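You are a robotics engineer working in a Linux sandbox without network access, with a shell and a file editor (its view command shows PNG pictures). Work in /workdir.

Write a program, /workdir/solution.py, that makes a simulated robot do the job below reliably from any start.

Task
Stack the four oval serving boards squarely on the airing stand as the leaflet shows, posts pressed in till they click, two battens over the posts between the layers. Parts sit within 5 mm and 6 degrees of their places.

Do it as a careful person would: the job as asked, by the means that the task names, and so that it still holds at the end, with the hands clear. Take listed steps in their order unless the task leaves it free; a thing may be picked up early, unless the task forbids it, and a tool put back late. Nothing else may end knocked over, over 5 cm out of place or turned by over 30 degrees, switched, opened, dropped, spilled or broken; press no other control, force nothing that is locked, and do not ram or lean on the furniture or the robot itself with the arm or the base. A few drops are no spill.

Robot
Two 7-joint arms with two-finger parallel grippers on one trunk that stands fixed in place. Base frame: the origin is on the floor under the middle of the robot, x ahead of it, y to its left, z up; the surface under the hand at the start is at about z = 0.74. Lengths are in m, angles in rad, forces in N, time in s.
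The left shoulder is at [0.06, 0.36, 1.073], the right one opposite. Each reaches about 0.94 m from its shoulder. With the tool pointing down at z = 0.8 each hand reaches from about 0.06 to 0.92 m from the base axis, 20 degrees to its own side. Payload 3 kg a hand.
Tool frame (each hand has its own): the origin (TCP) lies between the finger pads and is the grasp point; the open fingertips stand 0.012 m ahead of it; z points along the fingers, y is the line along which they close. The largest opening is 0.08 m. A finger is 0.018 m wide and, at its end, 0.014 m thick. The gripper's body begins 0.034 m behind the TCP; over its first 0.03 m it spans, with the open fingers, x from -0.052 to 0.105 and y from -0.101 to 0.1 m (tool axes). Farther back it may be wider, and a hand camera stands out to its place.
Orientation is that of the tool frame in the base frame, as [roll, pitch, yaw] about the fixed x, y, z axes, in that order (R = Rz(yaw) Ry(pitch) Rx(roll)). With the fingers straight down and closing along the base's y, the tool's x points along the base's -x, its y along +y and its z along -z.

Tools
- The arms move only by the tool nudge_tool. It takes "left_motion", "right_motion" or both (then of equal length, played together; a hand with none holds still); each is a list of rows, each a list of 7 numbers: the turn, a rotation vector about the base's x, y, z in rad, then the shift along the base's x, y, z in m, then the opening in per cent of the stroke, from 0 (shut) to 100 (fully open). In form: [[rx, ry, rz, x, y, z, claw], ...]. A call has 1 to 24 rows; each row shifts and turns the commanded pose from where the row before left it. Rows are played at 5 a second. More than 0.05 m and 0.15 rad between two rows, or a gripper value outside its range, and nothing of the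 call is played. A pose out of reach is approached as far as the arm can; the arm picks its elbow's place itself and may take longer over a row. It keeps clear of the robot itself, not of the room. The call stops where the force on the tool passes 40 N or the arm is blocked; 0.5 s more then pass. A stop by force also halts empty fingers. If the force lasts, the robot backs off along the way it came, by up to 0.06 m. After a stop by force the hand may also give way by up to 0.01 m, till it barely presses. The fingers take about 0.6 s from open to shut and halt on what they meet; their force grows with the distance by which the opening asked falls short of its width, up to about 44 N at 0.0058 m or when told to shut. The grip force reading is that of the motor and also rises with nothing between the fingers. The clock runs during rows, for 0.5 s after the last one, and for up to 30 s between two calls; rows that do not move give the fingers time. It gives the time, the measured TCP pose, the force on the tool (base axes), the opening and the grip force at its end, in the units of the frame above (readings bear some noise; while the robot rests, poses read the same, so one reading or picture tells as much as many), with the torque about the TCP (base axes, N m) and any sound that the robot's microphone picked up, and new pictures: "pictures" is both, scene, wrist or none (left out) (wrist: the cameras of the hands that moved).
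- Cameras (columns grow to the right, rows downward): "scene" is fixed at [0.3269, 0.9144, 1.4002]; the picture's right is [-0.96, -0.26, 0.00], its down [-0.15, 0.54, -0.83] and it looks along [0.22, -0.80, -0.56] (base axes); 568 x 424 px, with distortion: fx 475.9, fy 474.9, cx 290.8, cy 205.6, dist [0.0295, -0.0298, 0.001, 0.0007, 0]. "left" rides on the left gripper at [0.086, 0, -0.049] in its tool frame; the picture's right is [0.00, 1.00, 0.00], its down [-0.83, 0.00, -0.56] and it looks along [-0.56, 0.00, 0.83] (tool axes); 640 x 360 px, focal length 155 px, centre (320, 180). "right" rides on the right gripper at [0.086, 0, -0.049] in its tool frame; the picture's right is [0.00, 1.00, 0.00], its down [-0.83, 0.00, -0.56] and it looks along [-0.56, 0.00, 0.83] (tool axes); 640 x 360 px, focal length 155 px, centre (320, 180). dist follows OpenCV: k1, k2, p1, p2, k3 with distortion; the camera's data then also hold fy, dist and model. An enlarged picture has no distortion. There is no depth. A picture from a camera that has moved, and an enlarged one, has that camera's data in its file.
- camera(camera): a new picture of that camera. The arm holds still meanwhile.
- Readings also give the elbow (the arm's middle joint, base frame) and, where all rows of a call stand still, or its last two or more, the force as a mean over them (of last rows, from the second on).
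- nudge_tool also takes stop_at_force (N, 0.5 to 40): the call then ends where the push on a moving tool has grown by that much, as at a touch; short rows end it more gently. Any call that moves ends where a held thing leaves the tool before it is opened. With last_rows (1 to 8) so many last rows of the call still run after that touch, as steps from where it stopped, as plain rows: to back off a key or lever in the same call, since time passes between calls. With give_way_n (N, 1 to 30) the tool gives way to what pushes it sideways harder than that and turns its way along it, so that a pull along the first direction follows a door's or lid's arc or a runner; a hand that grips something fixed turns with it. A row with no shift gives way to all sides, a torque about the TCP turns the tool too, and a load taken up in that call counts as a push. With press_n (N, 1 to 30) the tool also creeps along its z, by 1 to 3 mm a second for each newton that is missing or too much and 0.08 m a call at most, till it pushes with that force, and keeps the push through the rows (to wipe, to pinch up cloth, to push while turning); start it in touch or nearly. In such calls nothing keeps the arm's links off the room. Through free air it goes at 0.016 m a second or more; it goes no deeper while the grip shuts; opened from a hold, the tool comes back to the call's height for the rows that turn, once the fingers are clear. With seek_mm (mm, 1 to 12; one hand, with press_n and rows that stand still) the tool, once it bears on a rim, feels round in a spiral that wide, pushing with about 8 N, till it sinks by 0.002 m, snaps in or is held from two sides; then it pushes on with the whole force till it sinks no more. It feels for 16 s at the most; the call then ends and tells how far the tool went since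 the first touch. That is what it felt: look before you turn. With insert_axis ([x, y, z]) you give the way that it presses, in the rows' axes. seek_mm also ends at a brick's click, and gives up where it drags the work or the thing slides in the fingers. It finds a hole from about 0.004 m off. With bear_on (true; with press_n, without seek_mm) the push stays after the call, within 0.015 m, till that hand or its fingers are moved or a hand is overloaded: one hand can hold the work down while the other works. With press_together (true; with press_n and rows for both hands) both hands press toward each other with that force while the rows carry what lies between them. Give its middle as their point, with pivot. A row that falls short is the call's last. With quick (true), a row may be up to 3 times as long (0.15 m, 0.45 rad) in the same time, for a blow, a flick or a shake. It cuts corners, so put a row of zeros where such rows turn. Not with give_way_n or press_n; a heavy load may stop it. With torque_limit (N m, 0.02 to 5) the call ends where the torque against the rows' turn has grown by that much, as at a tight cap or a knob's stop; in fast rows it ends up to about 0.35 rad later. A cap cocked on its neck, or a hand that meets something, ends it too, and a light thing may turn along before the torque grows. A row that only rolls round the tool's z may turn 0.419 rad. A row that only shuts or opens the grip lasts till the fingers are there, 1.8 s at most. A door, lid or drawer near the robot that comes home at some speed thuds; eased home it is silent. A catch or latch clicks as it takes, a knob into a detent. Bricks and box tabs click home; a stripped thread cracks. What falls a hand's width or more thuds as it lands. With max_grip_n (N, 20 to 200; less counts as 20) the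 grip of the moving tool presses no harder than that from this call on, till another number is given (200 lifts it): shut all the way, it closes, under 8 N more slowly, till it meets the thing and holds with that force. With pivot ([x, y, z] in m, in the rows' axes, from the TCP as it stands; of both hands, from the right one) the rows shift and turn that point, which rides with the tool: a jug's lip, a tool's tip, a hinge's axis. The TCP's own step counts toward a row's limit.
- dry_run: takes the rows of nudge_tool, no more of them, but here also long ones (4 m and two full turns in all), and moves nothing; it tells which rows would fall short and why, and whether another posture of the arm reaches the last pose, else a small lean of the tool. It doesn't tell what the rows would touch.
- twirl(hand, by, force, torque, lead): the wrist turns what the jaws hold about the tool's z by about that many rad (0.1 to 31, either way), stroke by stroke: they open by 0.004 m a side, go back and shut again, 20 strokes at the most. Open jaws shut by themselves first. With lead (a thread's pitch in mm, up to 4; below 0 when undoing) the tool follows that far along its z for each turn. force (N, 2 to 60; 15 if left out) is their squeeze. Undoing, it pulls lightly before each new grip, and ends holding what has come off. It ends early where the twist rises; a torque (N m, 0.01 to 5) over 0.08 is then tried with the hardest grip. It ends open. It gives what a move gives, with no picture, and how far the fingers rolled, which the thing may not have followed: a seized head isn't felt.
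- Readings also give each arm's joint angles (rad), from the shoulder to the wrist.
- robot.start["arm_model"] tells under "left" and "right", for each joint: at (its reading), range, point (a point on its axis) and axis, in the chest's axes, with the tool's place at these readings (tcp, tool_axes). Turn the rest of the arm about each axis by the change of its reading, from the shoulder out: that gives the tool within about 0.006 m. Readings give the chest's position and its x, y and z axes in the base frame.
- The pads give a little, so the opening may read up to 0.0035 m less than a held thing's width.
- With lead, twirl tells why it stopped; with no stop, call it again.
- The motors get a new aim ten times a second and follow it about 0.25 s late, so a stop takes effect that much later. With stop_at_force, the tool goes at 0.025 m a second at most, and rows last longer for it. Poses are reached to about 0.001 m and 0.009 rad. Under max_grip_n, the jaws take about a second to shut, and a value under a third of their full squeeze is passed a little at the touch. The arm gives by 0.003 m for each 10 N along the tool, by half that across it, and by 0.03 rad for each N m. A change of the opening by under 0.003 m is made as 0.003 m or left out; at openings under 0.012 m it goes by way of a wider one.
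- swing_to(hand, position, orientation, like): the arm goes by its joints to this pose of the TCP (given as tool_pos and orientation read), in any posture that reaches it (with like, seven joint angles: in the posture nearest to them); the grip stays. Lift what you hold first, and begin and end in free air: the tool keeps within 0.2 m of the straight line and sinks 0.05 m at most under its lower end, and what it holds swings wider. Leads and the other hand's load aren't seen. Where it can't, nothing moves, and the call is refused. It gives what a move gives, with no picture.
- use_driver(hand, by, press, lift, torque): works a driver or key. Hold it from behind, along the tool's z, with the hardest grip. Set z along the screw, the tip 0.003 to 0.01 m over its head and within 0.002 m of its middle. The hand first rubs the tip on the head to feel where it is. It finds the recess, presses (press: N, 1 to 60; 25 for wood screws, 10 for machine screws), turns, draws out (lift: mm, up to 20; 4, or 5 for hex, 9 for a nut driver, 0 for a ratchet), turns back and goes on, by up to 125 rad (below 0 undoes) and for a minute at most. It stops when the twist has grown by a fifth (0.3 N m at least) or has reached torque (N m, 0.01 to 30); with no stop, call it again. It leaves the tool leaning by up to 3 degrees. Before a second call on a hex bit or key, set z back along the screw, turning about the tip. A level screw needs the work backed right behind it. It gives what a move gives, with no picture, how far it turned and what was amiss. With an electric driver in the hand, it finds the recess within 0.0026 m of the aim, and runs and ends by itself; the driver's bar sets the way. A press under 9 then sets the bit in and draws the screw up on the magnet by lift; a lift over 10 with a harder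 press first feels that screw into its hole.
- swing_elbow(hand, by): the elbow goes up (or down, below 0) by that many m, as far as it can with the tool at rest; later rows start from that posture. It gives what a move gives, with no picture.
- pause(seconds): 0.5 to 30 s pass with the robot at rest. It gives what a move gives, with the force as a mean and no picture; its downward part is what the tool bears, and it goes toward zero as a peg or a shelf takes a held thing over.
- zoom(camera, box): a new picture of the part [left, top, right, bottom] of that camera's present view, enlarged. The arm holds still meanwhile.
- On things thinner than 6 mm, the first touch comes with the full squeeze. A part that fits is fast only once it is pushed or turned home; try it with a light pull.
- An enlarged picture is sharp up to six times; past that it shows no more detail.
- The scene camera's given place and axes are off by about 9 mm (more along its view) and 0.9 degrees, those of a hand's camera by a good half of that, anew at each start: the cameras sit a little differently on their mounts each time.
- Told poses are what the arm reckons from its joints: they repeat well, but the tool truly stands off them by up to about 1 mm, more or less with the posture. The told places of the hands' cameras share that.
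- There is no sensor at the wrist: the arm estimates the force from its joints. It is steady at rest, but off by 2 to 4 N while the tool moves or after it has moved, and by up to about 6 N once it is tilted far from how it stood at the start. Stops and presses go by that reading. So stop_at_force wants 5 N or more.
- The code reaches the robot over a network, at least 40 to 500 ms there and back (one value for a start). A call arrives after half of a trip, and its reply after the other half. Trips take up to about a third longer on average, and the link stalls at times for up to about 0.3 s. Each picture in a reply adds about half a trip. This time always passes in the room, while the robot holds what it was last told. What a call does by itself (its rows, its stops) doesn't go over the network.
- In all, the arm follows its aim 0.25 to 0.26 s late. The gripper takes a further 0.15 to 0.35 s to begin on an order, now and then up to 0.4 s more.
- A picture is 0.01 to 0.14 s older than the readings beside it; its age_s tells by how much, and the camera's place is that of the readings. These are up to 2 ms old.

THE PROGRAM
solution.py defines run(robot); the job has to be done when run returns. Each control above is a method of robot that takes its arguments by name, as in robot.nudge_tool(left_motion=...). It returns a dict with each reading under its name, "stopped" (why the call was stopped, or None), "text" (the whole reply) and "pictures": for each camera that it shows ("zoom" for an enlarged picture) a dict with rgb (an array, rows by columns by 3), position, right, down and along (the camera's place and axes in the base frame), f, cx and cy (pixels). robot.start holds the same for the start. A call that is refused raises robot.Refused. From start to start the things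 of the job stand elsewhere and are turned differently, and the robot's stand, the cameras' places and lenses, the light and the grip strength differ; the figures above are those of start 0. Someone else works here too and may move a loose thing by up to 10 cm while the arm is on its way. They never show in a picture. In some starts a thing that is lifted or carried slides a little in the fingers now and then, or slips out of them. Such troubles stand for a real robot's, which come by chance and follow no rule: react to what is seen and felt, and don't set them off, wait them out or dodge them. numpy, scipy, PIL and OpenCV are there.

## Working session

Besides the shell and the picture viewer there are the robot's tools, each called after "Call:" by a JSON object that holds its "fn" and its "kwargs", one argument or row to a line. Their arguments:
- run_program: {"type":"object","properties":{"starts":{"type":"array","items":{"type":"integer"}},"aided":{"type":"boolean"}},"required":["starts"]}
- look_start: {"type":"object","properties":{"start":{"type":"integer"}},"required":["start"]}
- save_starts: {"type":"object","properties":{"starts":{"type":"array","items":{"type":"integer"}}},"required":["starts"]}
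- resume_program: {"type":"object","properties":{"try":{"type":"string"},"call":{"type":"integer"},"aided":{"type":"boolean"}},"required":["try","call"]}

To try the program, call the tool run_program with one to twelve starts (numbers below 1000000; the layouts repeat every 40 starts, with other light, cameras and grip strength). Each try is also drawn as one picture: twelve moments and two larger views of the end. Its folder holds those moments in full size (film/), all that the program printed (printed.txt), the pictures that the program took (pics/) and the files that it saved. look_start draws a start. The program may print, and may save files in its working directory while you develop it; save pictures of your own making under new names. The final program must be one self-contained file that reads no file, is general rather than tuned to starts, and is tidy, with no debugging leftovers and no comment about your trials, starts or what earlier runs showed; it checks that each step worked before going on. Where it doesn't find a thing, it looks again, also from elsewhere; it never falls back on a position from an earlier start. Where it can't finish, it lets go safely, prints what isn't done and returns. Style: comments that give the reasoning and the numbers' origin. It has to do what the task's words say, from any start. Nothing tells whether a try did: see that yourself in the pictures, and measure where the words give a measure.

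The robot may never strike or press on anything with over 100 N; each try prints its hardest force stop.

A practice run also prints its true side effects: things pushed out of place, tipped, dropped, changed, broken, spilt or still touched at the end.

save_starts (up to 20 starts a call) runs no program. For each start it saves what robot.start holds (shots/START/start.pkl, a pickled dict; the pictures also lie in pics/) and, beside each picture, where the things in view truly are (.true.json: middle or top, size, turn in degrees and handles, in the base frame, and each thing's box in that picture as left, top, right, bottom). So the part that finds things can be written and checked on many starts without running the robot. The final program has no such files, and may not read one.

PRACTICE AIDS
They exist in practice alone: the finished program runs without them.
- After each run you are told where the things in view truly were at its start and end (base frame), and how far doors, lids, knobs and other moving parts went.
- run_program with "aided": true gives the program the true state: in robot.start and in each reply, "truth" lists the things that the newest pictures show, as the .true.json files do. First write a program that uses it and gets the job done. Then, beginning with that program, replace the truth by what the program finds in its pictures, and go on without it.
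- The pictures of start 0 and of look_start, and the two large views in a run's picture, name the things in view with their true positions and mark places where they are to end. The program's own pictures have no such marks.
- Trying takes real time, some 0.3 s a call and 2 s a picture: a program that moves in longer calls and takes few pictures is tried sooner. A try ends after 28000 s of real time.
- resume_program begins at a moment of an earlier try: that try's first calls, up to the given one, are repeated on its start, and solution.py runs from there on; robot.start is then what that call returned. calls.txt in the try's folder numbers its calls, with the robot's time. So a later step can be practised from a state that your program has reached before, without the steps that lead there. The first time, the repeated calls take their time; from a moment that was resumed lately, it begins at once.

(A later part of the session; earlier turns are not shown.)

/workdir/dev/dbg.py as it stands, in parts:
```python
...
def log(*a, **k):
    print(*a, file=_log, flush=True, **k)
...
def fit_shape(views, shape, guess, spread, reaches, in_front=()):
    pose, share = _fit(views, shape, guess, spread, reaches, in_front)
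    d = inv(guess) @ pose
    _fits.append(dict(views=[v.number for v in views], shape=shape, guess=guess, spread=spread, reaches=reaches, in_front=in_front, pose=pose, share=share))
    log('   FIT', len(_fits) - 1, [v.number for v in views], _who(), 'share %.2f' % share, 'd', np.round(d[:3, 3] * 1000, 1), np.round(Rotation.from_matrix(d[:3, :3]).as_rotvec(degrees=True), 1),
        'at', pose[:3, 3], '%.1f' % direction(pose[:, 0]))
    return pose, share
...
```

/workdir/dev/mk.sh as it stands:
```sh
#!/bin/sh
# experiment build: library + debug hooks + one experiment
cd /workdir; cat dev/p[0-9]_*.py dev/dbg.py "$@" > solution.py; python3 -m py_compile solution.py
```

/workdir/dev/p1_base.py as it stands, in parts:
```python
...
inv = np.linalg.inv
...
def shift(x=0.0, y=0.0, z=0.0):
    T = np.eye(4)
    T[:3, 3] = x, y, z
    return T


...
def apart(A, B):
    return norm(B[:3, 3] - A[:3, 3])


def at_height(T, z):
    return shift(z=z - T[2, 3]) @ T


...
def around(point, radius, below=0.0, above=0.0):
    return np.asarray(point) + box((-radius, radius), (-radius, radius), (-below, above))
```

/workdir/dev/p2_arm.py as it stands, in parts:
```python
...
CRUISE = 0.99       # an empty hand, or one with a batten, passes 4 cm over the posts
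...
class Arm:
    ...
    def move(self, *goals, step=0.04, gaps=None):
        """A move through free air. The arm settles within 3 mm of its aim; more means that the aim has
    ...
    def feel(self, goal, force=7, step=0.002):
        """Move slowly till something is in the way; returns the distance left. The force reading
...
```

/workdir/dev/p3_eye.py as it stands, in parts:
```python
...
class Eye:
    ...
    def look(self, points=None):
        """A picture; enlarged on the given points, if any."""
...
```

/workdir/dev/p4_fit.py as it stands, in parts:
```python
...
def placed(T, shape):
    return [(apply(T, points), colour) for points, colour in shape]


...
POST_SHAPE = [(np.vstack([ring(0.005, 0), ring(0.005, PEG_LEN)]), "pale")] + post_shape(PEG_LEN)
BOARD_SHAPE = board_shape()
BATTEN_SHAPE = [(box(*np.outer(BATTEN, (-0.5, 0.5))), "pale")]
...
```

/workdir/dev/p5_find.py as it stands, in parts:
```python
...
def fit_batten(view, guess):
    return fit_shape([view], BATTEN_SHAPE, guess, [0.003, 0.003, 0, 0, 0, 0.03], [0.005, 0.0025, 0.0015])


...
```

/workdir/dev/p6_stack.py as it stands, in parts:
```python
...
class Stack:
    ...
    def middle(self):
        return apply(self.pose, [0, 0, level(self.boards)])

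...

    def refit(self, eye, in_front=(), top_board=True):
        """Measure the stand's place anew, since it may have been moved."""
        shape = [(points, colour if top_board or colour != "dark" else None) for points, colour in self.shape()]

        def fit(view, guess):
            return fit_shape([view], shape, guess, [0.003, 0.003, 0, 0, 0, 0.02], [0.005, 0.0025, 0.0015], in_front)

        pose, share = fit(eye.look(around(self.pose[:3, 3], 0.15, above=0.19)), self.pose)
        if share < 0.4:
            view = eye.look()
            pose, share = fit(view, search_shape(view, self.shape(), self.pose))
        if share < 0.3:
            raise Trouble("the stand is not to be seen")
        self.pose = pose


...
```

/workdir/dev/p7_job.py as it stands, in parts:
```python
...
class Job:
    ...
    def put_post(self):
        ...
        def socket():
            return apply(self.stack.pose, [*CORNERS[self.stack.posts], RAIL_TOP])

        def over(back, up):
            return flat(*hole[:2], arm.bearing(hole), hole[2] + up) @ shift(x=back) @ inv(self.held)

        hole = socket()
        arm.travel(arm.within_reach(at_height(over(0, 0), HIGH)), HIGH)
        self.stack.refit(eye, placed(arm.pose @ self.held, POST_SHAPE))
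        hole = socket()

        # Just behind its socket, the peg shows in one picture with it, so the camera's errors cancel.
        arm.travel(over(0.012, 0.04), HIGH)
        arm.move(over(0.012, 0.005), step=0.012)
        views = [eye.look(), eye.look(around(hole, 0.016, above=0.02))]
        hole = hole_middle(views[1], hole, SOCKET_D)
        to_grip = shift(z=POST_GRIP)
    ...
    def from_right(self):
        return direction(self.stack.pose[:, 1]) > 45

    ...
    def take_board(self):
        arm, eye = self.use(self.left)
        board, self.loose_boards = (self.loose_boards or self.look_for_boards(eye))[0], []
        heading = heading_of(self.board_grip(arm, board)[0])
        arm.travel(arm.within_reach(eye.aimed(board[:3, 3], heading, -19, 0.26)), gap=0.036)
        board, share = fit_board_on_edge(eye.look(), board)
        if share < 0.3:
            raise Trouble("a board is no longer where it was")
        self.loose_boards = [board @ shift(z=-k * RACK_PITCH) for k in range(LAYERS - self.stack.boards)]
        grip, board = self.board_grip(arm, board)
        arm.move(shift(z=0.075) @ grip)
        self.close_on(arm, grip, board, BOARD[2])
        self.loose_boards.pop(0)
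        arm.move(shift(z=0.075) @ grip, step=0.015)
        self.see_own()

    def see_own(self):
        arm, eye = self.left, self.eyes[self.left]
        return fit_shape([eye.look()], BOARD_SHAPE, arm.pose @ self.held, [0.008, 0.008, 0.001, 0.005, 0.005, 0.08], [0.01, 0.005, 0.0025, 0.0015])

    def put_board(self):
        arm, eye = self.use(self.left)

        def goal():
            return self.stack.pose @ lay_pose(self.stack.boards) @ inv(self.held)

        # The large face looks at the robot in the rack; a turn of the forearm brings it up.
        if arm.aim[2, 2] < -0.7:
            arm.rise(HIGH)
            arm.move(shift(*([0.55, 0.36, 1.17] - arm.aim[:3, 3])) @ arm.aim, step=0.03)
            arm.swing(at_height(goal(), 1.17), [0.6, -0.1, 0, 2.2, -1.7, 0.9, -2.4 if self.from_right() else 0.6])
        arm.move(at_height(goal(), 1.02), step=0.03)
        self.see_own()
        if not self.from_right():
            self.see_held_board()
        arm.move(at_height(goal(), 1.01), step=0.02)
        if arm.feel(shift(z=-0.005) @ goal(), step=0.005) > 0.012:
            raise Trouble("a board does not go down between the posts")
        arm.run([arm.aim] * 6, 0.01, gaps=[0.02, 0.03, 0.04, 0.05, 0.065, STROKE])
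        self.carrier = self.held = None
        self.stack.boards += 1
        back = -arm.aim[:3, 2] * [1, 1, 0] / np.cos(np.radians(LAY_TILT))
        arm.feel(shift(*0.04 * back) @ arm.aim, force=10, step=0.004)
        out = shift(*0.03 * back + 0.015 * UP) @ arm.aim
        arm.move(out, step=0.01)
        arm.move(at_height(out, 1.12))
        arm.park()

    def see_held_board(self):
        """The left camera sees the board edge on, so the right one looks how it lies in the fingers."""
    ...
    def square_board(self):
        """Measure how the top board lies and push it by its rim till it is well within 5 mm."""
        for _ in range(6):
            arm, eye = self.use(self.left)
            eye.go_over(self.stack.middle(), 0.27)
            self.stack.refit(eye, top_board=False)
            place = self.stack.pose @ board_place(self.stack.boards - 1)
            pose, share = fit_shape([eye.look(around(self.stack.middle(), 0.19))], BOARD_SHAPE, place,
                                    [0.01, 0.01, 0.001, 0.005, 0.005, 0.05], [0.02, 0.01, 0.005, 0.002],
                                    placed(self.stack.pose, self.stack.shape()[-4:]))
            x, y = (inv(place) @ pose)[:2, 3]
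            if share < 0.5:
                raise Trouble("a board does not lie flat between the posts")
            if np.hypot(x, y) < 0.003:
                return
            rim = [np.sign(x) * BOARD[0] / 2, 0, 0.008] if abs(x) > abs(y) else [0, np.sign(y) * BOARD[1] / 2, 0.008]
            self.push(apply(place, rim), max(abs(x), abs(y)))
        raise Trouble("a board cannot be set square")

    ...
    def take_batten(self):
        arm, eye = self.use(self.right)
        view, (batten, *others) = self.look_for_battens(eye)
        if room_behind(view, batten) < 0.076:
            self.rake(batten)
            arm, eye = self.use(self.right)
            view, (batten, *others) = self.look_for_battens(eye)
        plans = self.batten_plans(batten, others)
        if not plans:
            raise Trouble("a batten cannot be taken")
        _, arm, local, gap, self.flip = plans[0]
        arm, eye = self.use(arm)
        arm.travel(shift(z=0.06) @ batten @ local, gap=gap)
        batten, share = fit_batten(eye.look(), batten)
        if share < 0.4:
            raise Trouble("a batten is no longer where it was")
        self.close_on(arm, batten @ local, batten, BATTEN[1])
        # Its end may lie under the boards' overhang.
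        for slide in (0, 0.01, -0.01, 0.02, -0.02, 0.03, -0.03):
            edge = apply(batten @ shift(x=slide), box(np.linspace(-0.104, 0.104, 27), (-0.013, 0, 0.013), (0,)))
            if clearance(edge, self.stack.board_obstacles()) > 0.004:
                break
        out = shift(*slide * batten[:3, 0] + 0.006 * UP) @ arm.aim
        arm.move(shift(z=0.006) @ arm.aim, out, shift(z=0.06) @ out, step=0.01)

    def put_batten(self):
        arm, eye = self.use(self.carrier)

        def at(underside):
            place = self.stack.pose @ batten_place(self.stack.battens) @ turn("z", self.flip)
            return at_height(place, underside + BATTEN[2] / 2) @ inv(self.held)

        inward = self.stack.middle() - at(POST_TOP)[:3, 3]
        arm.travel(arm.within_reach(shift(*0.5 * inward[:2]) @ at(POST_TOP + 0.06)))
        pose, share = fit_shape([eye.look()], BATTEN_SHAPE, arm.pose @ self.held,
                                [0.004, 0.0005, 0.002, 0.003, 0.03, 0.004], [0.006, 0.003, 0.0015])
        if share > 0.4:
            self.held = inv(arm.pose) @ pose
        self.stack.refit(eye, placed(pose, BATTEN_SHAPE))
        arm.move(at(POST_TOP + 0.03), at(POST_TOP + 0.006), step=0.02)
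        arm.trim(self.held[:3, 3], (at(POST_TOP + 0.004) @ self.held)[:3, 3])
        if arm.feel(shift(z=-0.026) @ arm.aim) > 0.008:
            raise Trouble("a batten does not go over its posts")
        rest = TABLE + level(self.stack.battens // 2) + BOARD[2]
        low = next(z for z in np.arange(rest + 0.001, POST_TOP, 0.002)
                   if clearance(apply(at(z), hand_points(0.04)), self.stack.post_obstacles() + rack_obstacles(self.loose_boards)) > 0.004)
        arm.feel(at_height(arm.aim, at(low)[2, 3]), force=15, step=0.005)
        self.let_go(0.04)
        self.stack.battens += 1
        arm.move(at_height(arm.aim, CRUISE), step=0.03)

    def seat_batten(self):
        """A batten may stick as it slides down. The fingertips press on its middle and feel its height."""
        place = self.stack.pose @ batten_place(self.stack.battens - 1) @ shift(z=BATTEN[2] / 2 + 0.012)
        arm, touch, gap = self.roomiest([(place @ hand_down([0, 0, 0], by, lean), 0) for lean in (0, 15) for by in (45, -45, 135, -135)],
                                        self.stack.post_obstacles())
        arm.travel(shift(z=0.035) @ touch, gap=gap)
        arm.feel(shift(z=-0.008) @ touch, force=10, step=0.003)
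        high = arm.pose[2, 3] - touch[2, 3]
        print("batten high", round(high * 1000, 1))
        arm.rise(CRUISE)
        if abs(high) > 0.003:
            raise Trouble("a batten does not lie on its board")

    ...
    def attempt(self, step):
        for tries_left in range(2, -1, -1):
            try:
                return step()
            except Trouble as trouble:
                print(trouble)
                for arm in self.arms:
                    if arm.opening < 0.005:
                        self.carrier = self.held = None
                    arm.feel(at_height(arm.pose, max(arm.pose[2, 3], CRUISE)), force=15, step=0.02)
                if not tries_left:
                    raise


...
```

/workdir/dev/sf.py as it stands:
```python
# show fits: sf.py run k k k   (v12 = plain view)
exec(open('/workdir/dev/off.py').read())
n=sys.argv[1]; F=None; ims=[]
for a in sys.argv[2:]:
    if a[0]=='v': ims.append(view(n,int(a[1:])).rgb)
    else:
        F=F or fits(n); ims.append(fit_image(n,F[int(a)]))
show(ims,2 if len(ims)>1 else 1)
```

```bash
cd /workdir; L=runs/015_start0/log.txt; grep -E "see_own|see_held_board<put_board share|SWING put|square_board share|on_edge" $L | grep -v LOOK | cut -c1-190; grep -B9 -A6 TROUBLE $L | cut -c1-200; grep -A14 -m1 "SWING put" $L | cut -c1-190
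```

```text
   FIT 33 [36] fit_board_on_edge<take_board share 0.69 d [-20.1   0.    5.6] [-0.   2.5  0. ] at [0.4964 0.4229 0.832 ] -101.5
   FIT 34 [37] see_own<take_board share 0.89 d [-0.  -1.1  1.2] [0.  0.1 0.1] at [0.4949 0.4226 0.9056] -101.4
190.7 l SWING put_board p [0.567, 0.0731, 1.1695] miss 0.8 op 0.018 q [0.8, -0.1, -0.1, 2.2, -1.5, 1.0, 0.3] 
   FIT 35 [38] see_own<put_board share 0.70 d [-2.5  1.3  0.7] [ 0.  -0.3  3.6] at [0.6224 0.043  0.9977] 93.9
   FIT 36 [39] see_held_board<put_board share 0.89 d [ 2.8 -1.2  1. ] [-0.1  0.1  0.5] at [0.6248 0.0483 0.9971] 91.2
   FIT 37 [40] fit<refit<square_board share 0.72 d [1.  0.8 0. ] [0.  0.  0.3] at [0.6165 0.0442 0.74  ] -89.2
   FIT 38 [41] square_board share 0.96 d [0.4 0.3 0.4] [-0.   0.   0.2] at [0.6168 0.0438 0.7914] -88.9
   FIT 63 [52] fit_board_on_edge<take_board share 0.77 d [-0.6  0.   0.4] [-0.1  0.1 -0. ] at [0.553  0.4121 0.832 ] -101.4
   FIT 64 [53] see_own<take_board share 0.88 d [ 0.9 -1.1  0.7] [-0.1  0.   0.4] at [0.5528 0.4116 0.9058] -101.4
371.9 l SWING put_board p [0.5695, 0.0715, 1.17] miss 0.7 op 0.018 q [0.8, -0.1, -0.1, 2.2, -1.5, 1.0, 0.3] 
   FIT 65 [54] see_own<put_board share 0.70 d [-0.7  1.   0.1] [-0.  -0.3  2.7] at [0.6253 0.0441 0.9974] 93.6
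   FIT 66 [55] see_held_board<put_board share 0.80 d [ 3.4 -0.6  1.5] [-0.3  0.2  0.6] at [0.6272 0.0482 0.9981] 91.7
   FIT 67 [56] fit<refit<square_board share 0.65 d [ 0.8 -1.3  0. ] [ 0.   0.  -0.2] at [0.617  0.0439 0.74  ] -89.1
   FIT 68 [57] square_board share 0.94 d [1.8 1.2 0.4] [0.  0.  1.2] at [0.6182 0.0421 0.8294] -87.9
   FIT 82 [66] fit_board_on_edge<take_board share 0.75 d [ 0.4 -0.  -0.2] [-0.1 -0.1 -0. ] at [0.61   0.4002 0.8318] -101.5
   FIT 83 [67] see_own<take_board share 0.72 d [-0.2 -0.4  1. ] [0.  0.2 0.2] at [0.6092 0.4005 0.9062] -101.3
516.7 l SWING put_board p [0.5689, 0.0734, 1.1702] miss 0.6 op 0.018 q [0.8, -0.1, -0.1, 2.2, -1.4, 1.0, 0.3] 
   FIT 84 [68] see_own<put_board share 0.75 d [-0.1  0.6  0.3] [-0.  -0.4  4.8] at [0.6246 0.0448 0.9977] 95.2
   FIT 85 [69] see_held_board<put_board share 0.80 d [ 3.2 -1.1  0.5] [-0.   0.2  0.8] at [0.6263 0.0481 0.9972] 91.7
   FIT 86 [70] fit<refit<square_board share 0.49 d [ 1.1 -2.   0. ] [ 0.   0.  -0.2] at [0.6163 0.044  0.74  ] -89.2
   FIT 87 [71] square_board share 0.97 d [1.6 2.9 0.2] [0.  0.  1.3] at [0.6192 0.0424 0.8672] -87.9
   FIT 88 [72] fit<refit<square_board share 0.54 d [-0.3 -0.1  0. ] [0. 0. 0.] at [0.6162 0.0443 0.74  ] -89.1
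   FIT 89 [73] square_board share 0.95 d [ 1.7 -0.3  0.4] [-0.  -0.   1.1] at [0.6159 0.0425 0.8674] -88.0
   FIT 101 [84] fit_board_on_edge<take_board share 0.78 d [ 0.4 -0.   0.1] [-0.1  0.  -0. ] at [0.6667 0.3883 0.8315] -101.4
   FIT 102 [85] see_own<take_board share 0.79 d [-0.8  1.   1.1] [ 0.   0.1 -0.2] at [0.6657 0.3893 0.9076] -101.3
682.3 l SWING put_board p [0.569, 0.0728, 1.1703] miss 0.4 op 0.018 q [0.8, -0.1, -0.1, 2.2, -1.4, 1.0, 0.3] 
   FIT 103 [86] see_own<put_board share 0.74 d [-1.7  0.7  0.3] [-0.  -0.4  4.5] at [0.625  0.0435 0.9976] 95.3
   FIT 104 [87] see_held_board<put_board share 0.84 d [ 2.3 -0.1  1. ] [-0.   0.1  0.9] at [0.626  0.0475 0.9979] 92.1
   FIT 105 [88] fit<refit<square_board share 0.58 d [ 1. -1.  0.] [ 0.   0.  -0.3] at [0.6168 0.0441 0.74  ] -89.1
   FIT 106 [89] square_board share 0.95 d [ 1.2  1.6 -0.1] [-0.  -0.   1.4] at [0.6185 0.0429 0.9049] -87.7
   FIT 43 [42] fit_batten<find_battens<look_for_battens share 0.53 d [0.3 0.8 0. ] [0.  0.  0.4] at [ 0.7499 -0.201   0.75  ] -89.6
   FIT 44 [42] fit_batten<find_battens<look_for_battens share 0.93 d [-0.4  0.9  0. ] [0.  0.  0.2] at [ 0.6907 -0.2279  0.75  ] -89.8
241.0 r 24 move<travel<take_batten p [0.4677, -0.225, 0.8617] F [-2.5, 1.4, -0.9] op 0.0401 q [-0.1, 0.1, 0.4, 2.5, -0.6, 0.7, -0.7] 
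241.7 r 1 move<travel<take_batten p [0.4679, -0.2248, 0.8187] F [0.1, 1.3, -1.9] op 0.0401 q [-0.1, 0.3, 0.4, 2.5, -0.8, 0.7, -0.6] 
   LOOK 43 right take_batten zoom 1.0
   FIT 45 [43] fit_batten<take_batten share 0.93 d [ 1.9 -5.5  0. ] [ 0.   0.  -0.2] at [ 0.4626 -0.1816  0.75  ] -88.8
242.8 r 1 move<close_on<take_batten p [0.4623, -0.2266, 0.7934] F [-0.2, 0.9, -0.6] op 0.0401 q [-0.1, 0.3, 0.4, 2.5, -0.9, 0.6, -0.5] 
245.1 r 12 feel<close_on<take_batten 7 p [0.4629, -0.2278, 0.7745] F [0.0, 0.7, -0.8] op 0.0401 q [-0.0, 0.4, 0.4, 2.5, -0.9, 0.6, -0.4] ['stopped in row 9 (right hand): touch']
246.1 r 6 feel<close_on<take_batten 7 p [0.4629, -0.2278, 0.7744] F [-0.4, -0.1, -1.2] op 0.0401 q [-0.0, 0.4, 0.4, 2.5, -0.9, 0.6, -0.4] ['stopped in row 3 (right hand): touch']
TROUBLE the fingers met something on the way down close_on<take_batten
246.9 l 1 feel 15 p [0.3801, 0.4802, 1.1194] F [-0.9, -1.7, 0.6] op 0.0797 q [-0.3, -0.7, -0.0, 2.6, -0.0, 1.2, -0.3] 
256.1 r 11 feel 15 p [0.4622, -0.2272, 0.9902] F [-0.2, 1.6, -2.5] op 0.0401 q [-0.1, -0.2, 0.5, 2.5, -0.3, 1.0, -1.0] 
261.0 r 22 move<travel<go_over p [0.6548, -0.2795, 1.0659] F [-2.1, 2.6, -2.2] op 0.0401 q [-0.2, 0.3, 0.2, 1.7, 0.2, 1.3, 1.0] 
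   LOOK 44 right look_for_battens<take_batten zoom 1.4
   FIT 46 [44] fit_batten<find_battens<look_for_battens share 1.00 d [-0.2 -0.2  0. ] [ 0.   0.  -0.2] at [ 0.4249 -0.2132  0.75  ] -88.9
   FIT 47 [44] fit_batten<find_battens<look_for_battens share 0.49 d [ 1.  -0.4  0. ] [0.  0.  0.1] at [ 0.798  -0.2025  0.75  ] -91.2
190.7 l SWING put_board p [0.567, 0.0731, 1.1695] miss 0.8 op 0.018 q [0.8, -0.1, -0.1, 2.2, -1.5, 1.0, 0.3] 
192.3 l 5 move<put_board p [0.5671, 0.0727, 1.0202] F [-0.2, -1.3, -3.7] op 0.018 q [0.8, 0.1, -0.1, 2.3, -1.6, 1.0, 0.6] 
   LOOK 38 left see_own<put_board zoom 1.0
   FIT 35 [38] see_own<put_board share 0.70 d [-2.5  1.3  0.7] [ 0.  -0.3  3.6] at [0.6224 0.043  0.9977] 93.9
196.1 r 15 move<travel<see_held_board p [0.6249, -0.143, 1.2443] F [-1.5, 0.6, -2.3] op 0.0801 q [0.3, 0.0, -0.1, 1.7, 0.5, 1.4, -1.4] 
   LOOK 39 right see_held_board<put_board zoom 2.1
   FIT 36 [39] see_held_board<put_board share 0.89 d [ 2.8 -1.2  1. ] [-0.1  0.1  0.5] at [0.6248 0.0483 0.9971] 91.2
197.1 r 1 move<rise<park p [0.6249, -0.1431, 1.2447] F [-2.1, 0.7, -2.9] op 0.0801 q [0.3, 0.0, -0.1, 1.7, 0.5, 1.4, -1.4] 
199.4 r SWING park<see_held_board<put_board p [0.3794, -0.4803, 1.12] miss 0.7 op 0.0801 q [-0.3, -0.7, -0.0, 2.6, -0.0, 1.2, -0.3] 
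200.2 l 1 move<put_board p [0.5657, 0.0707, 1.01] F [-1.1, -0.1, -3.8] op 0.018 q [0.8, 0.1, -0.1, 2.3, -1.7, 1.0, 0.7] 
205.5 l 24 feel<put_board 7 p [0.5663, 0.0714, 0.8895] F [0.3, -1.9, -2.5] op 0.018 q [0.9, 0.4, -0.1, 2.2, -1.8, 1.0, 0.9] 
208.8 l 12 feel<put_board 7 p [0.5662, 0.0706, 0.8336] F [-0.2, -1.7, -1.2] op 0.018 q [0.9, 0.6, -0.1, 2.2, -1.8, 1.0, 1.0] ['stopped in row 12 (left hand): touch']
210.1 l 2 feel<put_board 7 p [0.5659, 0.0714, 0.8341] F [0.5, -1.4, -0.8] op 0.018 q [0.8, 0.5, -0.1, 2.2, -1.8, 1.0, 1.0] ['stopped in row 2 (left hand): touch']
212.4 l 6 put_board p [0.5665, 0.0711, 0.8335] F [-0.6, -1.3, -1.6] op 0.0801 q [0.8, 0.5, -0.1, 2.2, -1.8, 1.0, 1.0] 
215.2 l 11 feel<put_board 10 p [0.5283, 0.0569, 0.8337] F [0.8, -1.3, 0.7] op 0.0797 q [0.9, 0.5, -0.1, 2.2, -1.8, 1.1, 1.0] 
```

View /workdir/runs/015_start0/film.png

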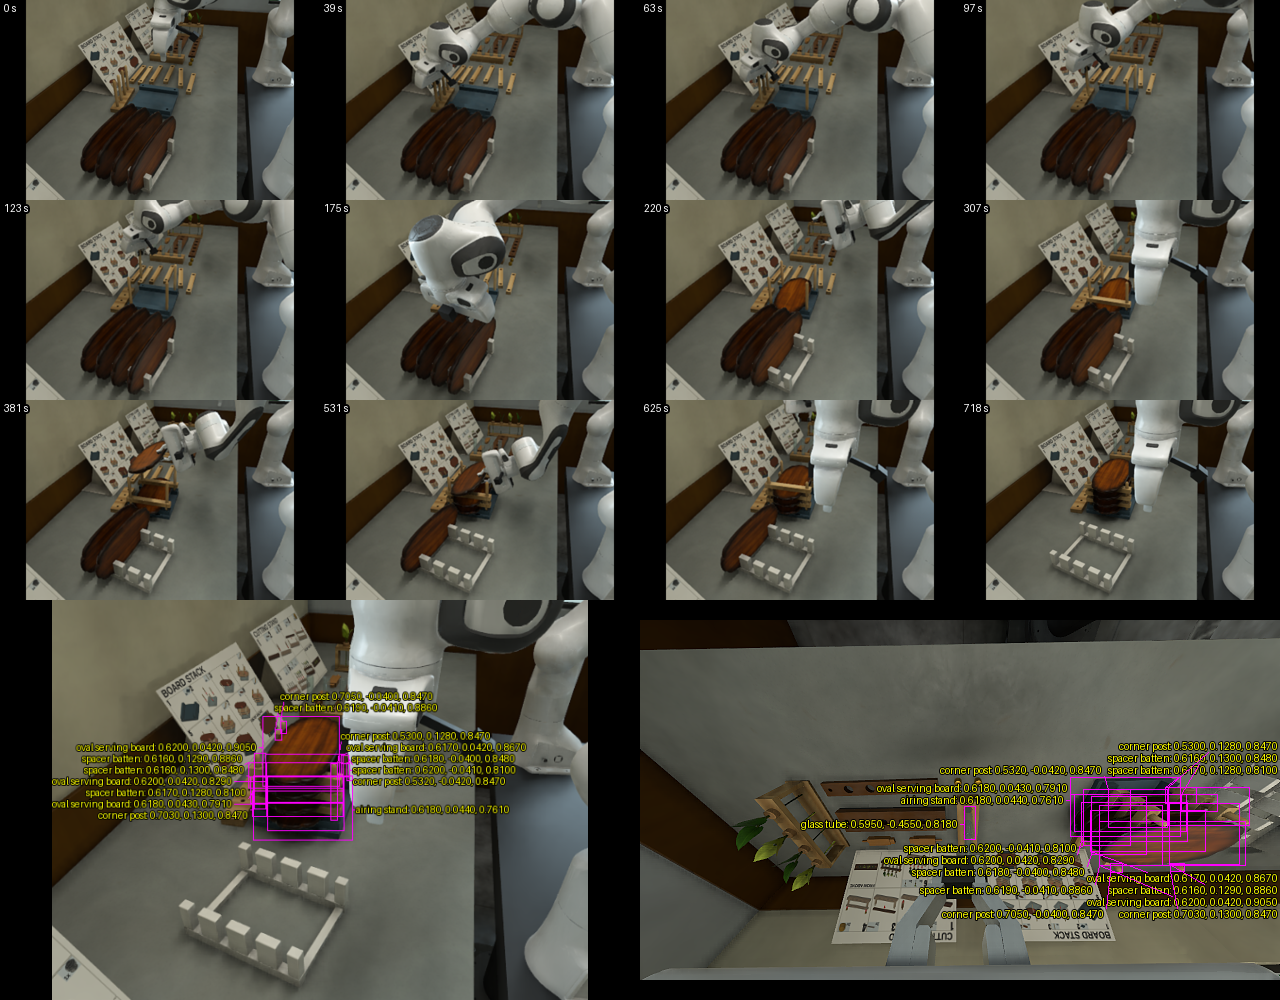

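```bash
cd /workdir && python3 dev/sf.py 15 34 35 84 85 86 87
```

```text
(no output)
```

View /tmp/a.png

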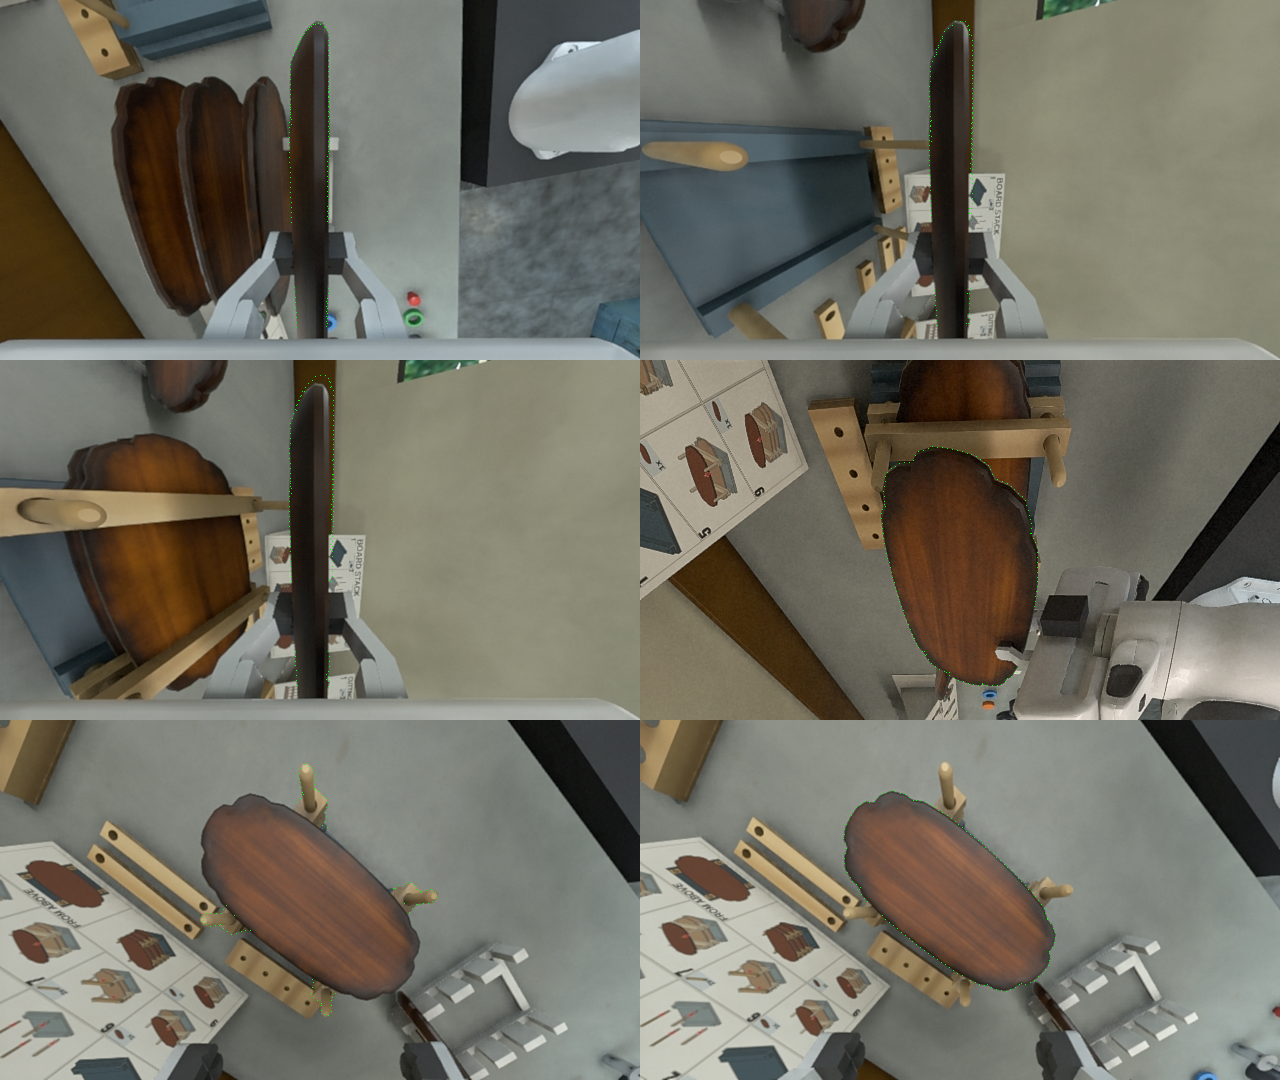

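```bash
cd /workdir && python3 - <<'E'
p='dev/p6_stack.py'; s=open(p).read()
s=s.replace("def refit(self, eye, in_front=(), top_board=True):","def refit(self, eye, view, in_front=(), top_board=True):")
s=s.replace("fit(eye.look(around(self.pose[:3, 3], 0.15, above=0.19)), self.pose)","fit(view, self.pose)")
open(p,'w').write(s)
p='dev/p7_job.py'; s=open(p).read()
s=s.replace("self.stack.refit(eye, placed(arm.pose @ self.held, POST_SHAPE))","self.stack.refit(eye, eye.look(around(self.stack.middle(), 0.15)), placed(arm.pose @ self.held, POST_SHAPE))")
s=s.replace('''            self.stack.refit(eye, top_board=False)
''','''            view = eye.look(around(self.stack.middle(), 0.19))
            self.stack.refit(eye, view, top_board=False)
''').replace("fit_shape([eye.look(around(self.stack.middle(), 0.19))], BOARD_SHAPE, place,","fit_shape([view], BOARD_SHAPE, place,")
s=s.replace('''        pose, share = fit_shape([eye.look()], BATTEN_SHAPE, arm.pose @ self.held,''','''        view = eye.look()
        pose, share = fit_shape([view], BATTEN_SHAPE, arm.pose @ self.held,''').replace("self.stack.refit(eye, placed(pose, BATTEN_SHAPE))","self.stack.refit(eye, view, placed(pose, BATTEN_SHAPE))")
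s=s.replace('''        arm.move(shift(z=0.075) @ grip, step=0.015)
        self.see_own()
''','''        arm.move(shift(z=0.075) @ grip, step=0.015)
''')
s=s.replace('''        arm.move(at_height(goal(), 1.02), step=0.03)
        self.see_own()
        if not self.from_right():
            self.see_held_board()
''','''        arm.move(at_height(goal(), 1.17))
        pose, share = self.see_own()
        if share > 0.5:
            self.held = inv(arm.pose) @ pose
''')
s=s.replace('''        batten, share = fit_batten(eye.look(), batten)
        if share < 0.4:
''','''        seen, (batten, share) = batten, fit_batten(eye.look(), batten)
        if share < 0.4 or apart(seen, batten) > 0.004:
''')
s=s.replace('''                    arm.feel(at_height(arm.pose, max(arm.pose[2, 3], CRUISE)), force=15, step=0.02)''','''                    if arm.pose[2, 3] < CRUISE - 0.005:
                        arm.feel(at_height(arm.pose, CRUISE), force=15, step=0.02)''')
s=s.replace('''        print("batten high", round(high * 1000, 1))
''','''        log("   batten high", round(high * 1000, 1))
''')
open(p,'w').write(s)
E
sh dev/mk.sh
```

```text
(no output)
```

Call:
{"fn": "run_program", "kwargs": {
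  "starts": [1,28,10,15,19,8]
}}

```text
start 1: the program ran to its end; ended at 131 s after 87 calls; force stops 1, the hardest at 43 N; side effects: bs post1 is still touched; picture: runs/016_start1/film.png
truly, at the start (base frame, m): airing stand middle [0.618, 0.028, 0.761], turned -13.0 degrees; oval serving board middle [0.571, 0.354, 0.832], turned -72.0 degrees; spacer batten middle [0.482, -0.252, 0.75], turned -158.0 degrees; spacer batten middle [0.589, -0.244, 0.75], turned -166.0 degrees; oval serving board middle [0.626, 0.371, 0.832], turned -72.0 degrees; spacer batten middle [0.666, -0.24, 0.75], turned -175.0 degrees; spacer batten middle [0.741, -0.222, 0.75], turned 180.0 degrees; oval serving board middle [0.681, 0.389, 0.832], turned -72.0 degrees; spacer batten middle [0.788, -0.286, 0.75], turned -179.0 degrees; spacer batten middle [0.839, -0.288, 0.75], turned -177.0 degrees; oval serving board middle [0.737, 0.407, 0.832], turned -72.0 degrees; corner post middle [0.842, 0.228, 0.826], turned 91.0 degrees; corner post middle [0.843, 0.178, 0.826], turned 91.0 degrees; corner post middle [0.843, 0.128, 0.826], turned 91.0 degrees; corner post middle [0.844, 0.078, 0.826], turned 91.0 degrees; glass tube middle [0.645, -0.505, 0.818], turned 90.0 degrees
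truly, at the end (base frame, m): airing stand middle [0.618, 0.028, 0.761], turned -13.0 degrees; oval serving board middle [0.571, 0.354, 0.832], turned -72.0 degrees; spacer batten middle [0.482, -0.252, 0.75], turned -158.0 degrees; spacer batten middle [0.589, -0.244, 0.75], turned -166.0 degrees; oval serving board middle [0.626, 0.371, 0.832], turned -72.0 degrees; spacer batten middle [0.666, -0.24, 0.75], turned -175.0 degrees; spacer batten middle [0.741, -0.222, 0.75], turned 180.0 degrees; oval serving board middle [0.681, 0.389, 0.832], turned -72.0 degrees; spacer batten middle [0.788, -0.286, 0.75], turned -179.0 degrees; spacer batten middle [0.839, -0.288, 0.75], turned -177.0 degrees; oval serving board middle [0.737, 0.407, 0.832], turned -72.0 degrees; corner post middle [0.516, -0.037, 0.847], turned 62.0 degrees; corner post middle [0.683, -0.076, 0.946], turned 70.0 degrees; corner post middle [0.843, 0.128, 0.826], turned 91.0 degrees; corner post middle [0.844, 0.078, 0.826], turned 91.0 degrees; board stack leaflet middle [0.978, -0.19, 0.873], turned -90.0 degrees
a post does not click
the socket or the peg is not to be seen
a post does not click
Not done: post 2

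start 28: the program ran to its end; ended at 709 s after 379 calls; force stops 0; side effects: none; picture: runs/016_start28/film.png
truly, at the start (base frame, m): airing stand middle [0.631, 0.148, 0.761], turned -162.0 degrees; oval serving board middle [0.564, 0.587, 0.832], turned -108.0 degrees; spacer batten middle [0.435, -0.085, 0.75], turned 169.0 degrees; spacer batten middle [0.595, -0.139, 0.75], turned 173.0 degrees; oval serving board middle [0.619, 0.568, 0.832], turned -108.0 degrees; spacer batten middle [0.677, -0.109, 0.75], turned -179.0 degrees; spacer batten middle [0.732, -0.12, 0.75], turned 180.0 degrees; oval serving board middle [0.674, 0.55, 0.832], turned -108.0 degrees; spacer batten middle [0.796, -0.17, 0.75], turned 178.0 degrees; spacer batten middle [0.844, -0.102, 0.75], turned -178.0 degrees; oval serving board middle [0.729, 0.531, 0.832], turned -108.0 degrees; corner post middle [0.856, 0.363, 0.826], turned 83.0 degrees; corner post middle [0.85, 0.313, 0.826], turned 83.0 degrees; corner post middle [0.844, 0.263, 0.826], turned 83.0 degrees; corner post middle [0.838, 0.214, 0.826], turned 83.0 degrees; glass tube middle [0.645, -0.355, 0.818], turned 90.0 degrees
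truly, at the end (base frame, m): airing stand middle [0.633, 0.149, 0.761], turned -162.0 degrees; oval serving board middle [0.632, 0.149, 0.791], turned -165.0 degrees; spacer batten middle [0.552, 0.121, 0.81], turned -162.0 degrees; spacer batten middle [0.715, 0.176, 0.81], turned -162.0 degrees; oval serving board middle [0.632, 0.151, 0.829], turned -165.0 degrees; spacer batten middle [0.551, 0.122, 0.848], turned -162.0 degrees; spacer batten middle [0.714, 0.176, 0.848], turned -162.0 degrees; oval serving board middle [0.631, 0.151, 0.867], turned -165.0 degrees; spacer batten middle [0.551, 0.122, 0.886], turned -162.0 degrees; spacer batten middle [0.788, -0.103, 0.75], turned -178.0 degrees; oval serving board middle [0.73, 0.531, 0.832], turned -108.0 degrees; corner post middle [0.579, 0.04, 0.847], turned 68.0 degrees; corner post middle [0.741, 0.093, 0.847], turned 64.0 degrees; corner post middle [0.525, 0.204, 0.847], turned 71.0 degrees; corner post middle [0.687, 0.257, 0.847], turned 86.0 degrees; glass tube middle [0.645, -0.355, 0.818], turned 90.0 degrees
a batten is no longer where it was
a batten cannot be taken
a batten cannot be taken
a batten cannot be taken
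Not done: batten 6

start 10: the program ran to its end; ended at 215 s after 130 calls; force stops 0; side effects: none; picture: runs/016_start10/film.png
truly, at the start (base frame, m): airing stand middle [0.58, 0.065, 0.761], turned -115.0 degrees; oval serving board middle [0.689, 0.431, 0.832], turned -110.0 degrees; spacer batten middle [0.436, -0.222, 0.75], turned -154.0 degrees; spacer batten middle [0.57, -0.213, 0.75], turned 177.0 degrees; oval serving board middle [0.743, 0.411, 0.832], turned -110.0 degrees; spacer batten middle [0.63, -0.206, 0.75], turned -175.0 degrees; spacer batten middle [0.695, -0.259, 0.75], turned -179.0 degrees; oval serving board middle [0.798, 0.39, 0.832], turned -110.0 degrees; spacer batten middle [0.748, -0.253, 0.75], turned -179.0 degrees; spacer batten middle [0.796, -0.22, 0.75], turned -180.0 degrees; oval serving board middle [0.852, 0.37, 0.832], turned -110.0 degrees; corner post middle [0.781, 0.161, 0.826], turned 87.0 degrees; corner post middle [0.779, 0.111, 0.826], turned 87.0 degrees; corner post middle [0.777, 0.061, 0.826], turned 87.0 degrees; corner post middle [0.775, 0.011, 0.826], turned 87.0 degrees; tea leaf basket middle [0.439, 0.755, 0.781], turned 90.0 degrees
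truly, at the end (base frame, m): airing stand middle [0.581, 0.066, 0.761], turned -115.0 degrees; oval serving board middle [0.689, 0.431, 0.832], turned -110.0 degrees; spacer batten middle [0.436, -0.222, 0.75], turned -154.0 degrees; spacer batten middle [0.57, -0.213, 0.75], turned 177.0 degrees; oval serving board middle [0.743, 0.411, 0.832], turned -110.0 degrees; spacer batten middle [0.63, -0.206, 0.75], turned -175.0 degrees; spacer batten middle [0.695, -0.259, 0.75], turned -179.0 degrees; oval serving board middle [0.798, 0.39, 0.832], turned -110.0 degrees; spacer batten middle [0.748, -0.253, 0.75], turned -179.0 degrees; spacer batten middle [0.796, -0.22, 0.75], turned -180.0 degrees; oval serving board middle [0.852, 0.37, 0.832], turned -110.0 degrees; corner post middle [0.538, 0.18, 0.847], turned 84.0 degrees; corner post middle [0.466, 0.025, 0.847], turned 66.0 degrees; corner post middle [0.695, 0.107, 0.847], turned 85.0 degrees; corner post middle [0.623, -0.047, 0.847], turned 76.0 degrees; glass tube middle [0.595, -0.455, 0.818], turned 90.0 degrees
the left arm was stopped on its way
the left arm was stopped on its way
a board is no longer where it was
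Not done: board 1

start 15: the program ran to its end; ended at 730 s after 438 calls; force stops 0; side effects: none; picture: runs/016_start15/film.png
truly, at the start (base frame, m): airing stand middle [0.585, 0.097, 0.761], turned -65.0 degrees; oval serving board middle [0.507, 0.453, 0.832], turned -95.0 degrees; spacer batten middle [0.506, -0.268, 0.75], turned 174.0 degrees; spacer batten middle [0.564, -0.2, 0.75], turned 179.0 degrees; oval serving board middle [0.565, 0.448, 0.832], turned -95.0 degrees; spacer batten middle [0.627, -0.215, 0.75], turned 176.0 degrees; spacer batten middle [0.687, -0.246, 0.75], turned -176.0 degrees; oval serving board middle [0.622, 0.442, 0.832], turned -95.0 degrees; spacer batten middle [0.74, -0.208, 0.75], turned -179.0 degrees; spacer batten middle [0.79, -0.155, 0.75], turned 1.0 degrees; oval serving board middle [0.68, 0.437, 0.832], turned -95.0 degrees; corner post middle [0.772, 0.162, 0.826], turned 91.0 degrees; corner post middle [0.773, 0.112, 0.826], turned 91.0 degrees; corner post middle [0.774, 0.062, 0.826], turned 91.0 degrees; corner post middle [0.774, 0.012, 0.826], turned 91.0 degrees; glass tube middle [0.595, -0.455, 0.818], turned 90.0 degrees
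truly, at the end (base frame, m): airing stand middle [0.586, 0.097, 0.761], turned -65.0 degrees; oval serving board middle [0.587, 0.097, 0.791], turned 117.0 degrees; spacer batten middle [0.549, 0.174, 0.81], turned 116.0 degrees; spacer batten middle [0.622, 0.02, 0.81], turned 115.0 degrees; oval serving board middle [0.585, 0.099, 0.829], turned 118.0 degrees; spacer batten middle [0.55, 0.174, 0.848], turned 115.0 degrees; spacer batten middle [0.623, 0.021, 0.848], turned 116.0 degrees; oval serving board middle [0.586, 0.098, 0.867], turned 117.0 degrees; spacer batten middle [0.55, 0.173, 0.886], turned 115.0 degrees; spacer batten middle [0.622, 0.019, 0.886], turned -65.0 degrees; oval serving board middle [0.589, 0.097, 0.905], turned 120.0 degrees; corner post middle [0.471, 0.137, 0.847], turned 77.0 degrees; corner post middle [0.544, -0.017, 0.847], turned 68.0 degrees; corner post middle [0.628, 0.211, 0.847], turned 90.0 degrees; corner post middle [0.7, 0.057, 0.847], turned 91.0 degrees; glass tube middle [0.595, -0.455, 0.818], turned 90.0 degrees
a peg does not find its socket

start 19: the program ran to its end; ended at 746 s after 396 calls; force stops 0; side effects: none; picture: runs/016_start19/film.png
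truly, at the start (base frame, m): airing stand middle [0.613, 0.131, 0.761], turned -96.0 degrees; oval serving board middle [0.698, 0.438, 0.832], turned -93.0 degrees; spacer batten middle [0.47, -0.124, 0.75], turned -12.0 degrees; spacer batten middle [0.555, -0.155, 0.75], turned -179.0 degrees; oval serving board middle [0.755, 0.435, 0.832], turned -93.0 degrees; spacer batten middle [0.621, -0.137, 0.75], turned 177.0 degrees; spacer batten middle [0.68, -0.114, 0.75], turned -173.0 degrees; oval serving board middle [0.813, 0.432, 0.832], turned -93.0 degrees; spacer batten middle [0.742, -0.185, 0.75], turned -177.0 degrees; spacer batten middle [0.796, -0.199, 0.75], turned -179.0 degrees; oval serving board middle [0.871, 0.429, 0.832], turned -93.0 degrees; corner post middle [0.777, 0.14, 0.826], turned 88.0 degrees; corner post middle [0.776, 0.09, 0.826], turned 88.0 degrees; corner post middle [0.774, 0.04, 0.826], turned 88.0 degrees; corner post middle [0.772, -0.01, 0.826], turned 88.0 degrees; glass tube middle [0.651, -0.405, 0.818], turned 90.0 degrees
truly, at the end (base frame, m): airing stand middle [0.614, 0.132, 0.761], turned -96.0 degrees; oval serving board middle [0.614, 0.129, 0.791], turned 85.0 degrees; spacer batten middle [0.624, 0.216, 0.81], turned 84.0 degrees; spacer batten middle [0.605, 0.047, 0.81], turned 83.0 degrees; oval serving board middle [0.615, 0.128, 0.829], turned 85.0 degrees; spacer batten middle [0.623, 0.216, 0.848], turned -96.0 degrees; spacer batten middle [0.605, 0.047, 0.848], turned 84.0 degrees; oval serving board middle [0.615, 0.132, 0.867], turned 85.0 degrees; spacer batten middle [0.623, 0.216, 0.886], turned 83.0 degrees; spacer batten middle [0.604, 0.047, 0.886], turned -96.0 degrees; oval serving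 board middle [0.616, 0.132, 0.905], turned 85.0 degrees; corner post middle [0.538, 0.226, 0.847], turned 89.0 degrees; corner post middle [0.519, 0.057, 0.847], turned 73.0 degrees; corner post middle [0.71, 0.207, 0.847], turned 97.0 degrees; corner post middle [0.69, 0.038, 0.847], turned 88.0 degrees; glass tube middle [0.595, -0.405, 0.818], turned 90.0 degrees
the stand is not to be seen

start 8: the program ran to its end; ended at 625 s after 318 calls; force stops 0; side effects: none; picture: runs/016_start8/film.png
truly, at the start (base frame, m): airing stand middle [0.661, 0.169, 0.761], turned -82.0 degrees; oval serving board middle [0.695, 0.511, 0.832], turned -104.0 degrees; spacer batten middle [0.537, -0.098, 0.75], turned 165.0 degrees; spacer batten middle [0.605, -0.121, 0.75], turned -180.0 degrees; oval serving board middle [0.751, 0.497, 0.832], turned -104.0 degrees; spacer batten middle [0.653, -0.131, 0.75], turned -180.0 degrees; spacer batten middle [0.728, -0.076, 0.75], turned 175.0 degrees; oval serving board middle [0.808, 0.483, 0.832], turned -104.0 degrees; spacer batten middle [0.798, -0.115, 0.75], turned -180.0 degrees; spacer batten middle [0.846, -0.11, 0.75], turned 179.0 degrees; oval serving board middle [0.864, 0.47, 0.832], turned -104.0 degrees; corner post middle [0.829, 0.26, 0.826], turned 90.0 degrees; corner post middle [0.829, 0.21, 0.826], turned 90.0 degrees; corner post middle [0.829, 0.16, 0.826], turned 90.0 degrees; corner post middle [0.829, 0.11, 0.826], turned 90.0 degrees; glass tube middle [0.645, -0.355, 0.818], turned 90.0 degrees
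truly, at the end (base frame, m): airing stand middle [0.662, 0.169, 0.761], turned -82.0 degrees; oval serving board middle [0.663, 0.167, 0.791], turned 100.0 degrees; spacer batten middle [0.652, 0.253, 0.81], turned 98.0 degrees; spacer batten middle [0.673, 0.086, 0.81], turned 97.0 degrees; oval serving board middle [0.664, 0.167, 0.829], turned 101.0 degrees; spacer batten middle [0.651, 0.253, 0.848], turned 98.0 degrees; spacer batten middle [0.672, 0.085, 0.848], turned 98.0 degrees; oval serving board middle [0.661, 0.166, 0.867], turned 100.0 degrees; spacer batten middle [0.798, -0.115, 0.75], turned -180.0 degrees; spacer batten middle [0.846, -0.11, 0.75], turned 179.0 degrees; oval serving board middle [0.866, 0.469, 0.832], turned -104.0 degrees; corner post middle [0.565, 0.242, 0.847], turned 86.0 degrees; corner post middle [0.588, 0.074, 0.847], turned 75.0 degrees; corner post middle [0.737, 0.265, 0.847], turned 97.0 degrees; corner post middle [0.759, 0.097, 0.847], turned 85.0 degrees; glass tube middle [0.645, -0.355, 0.818], turned 90.0 degrees
a batten cannot be taken
a batten cannot be taken
a batten cannot be taken
Not done: batten 5
```

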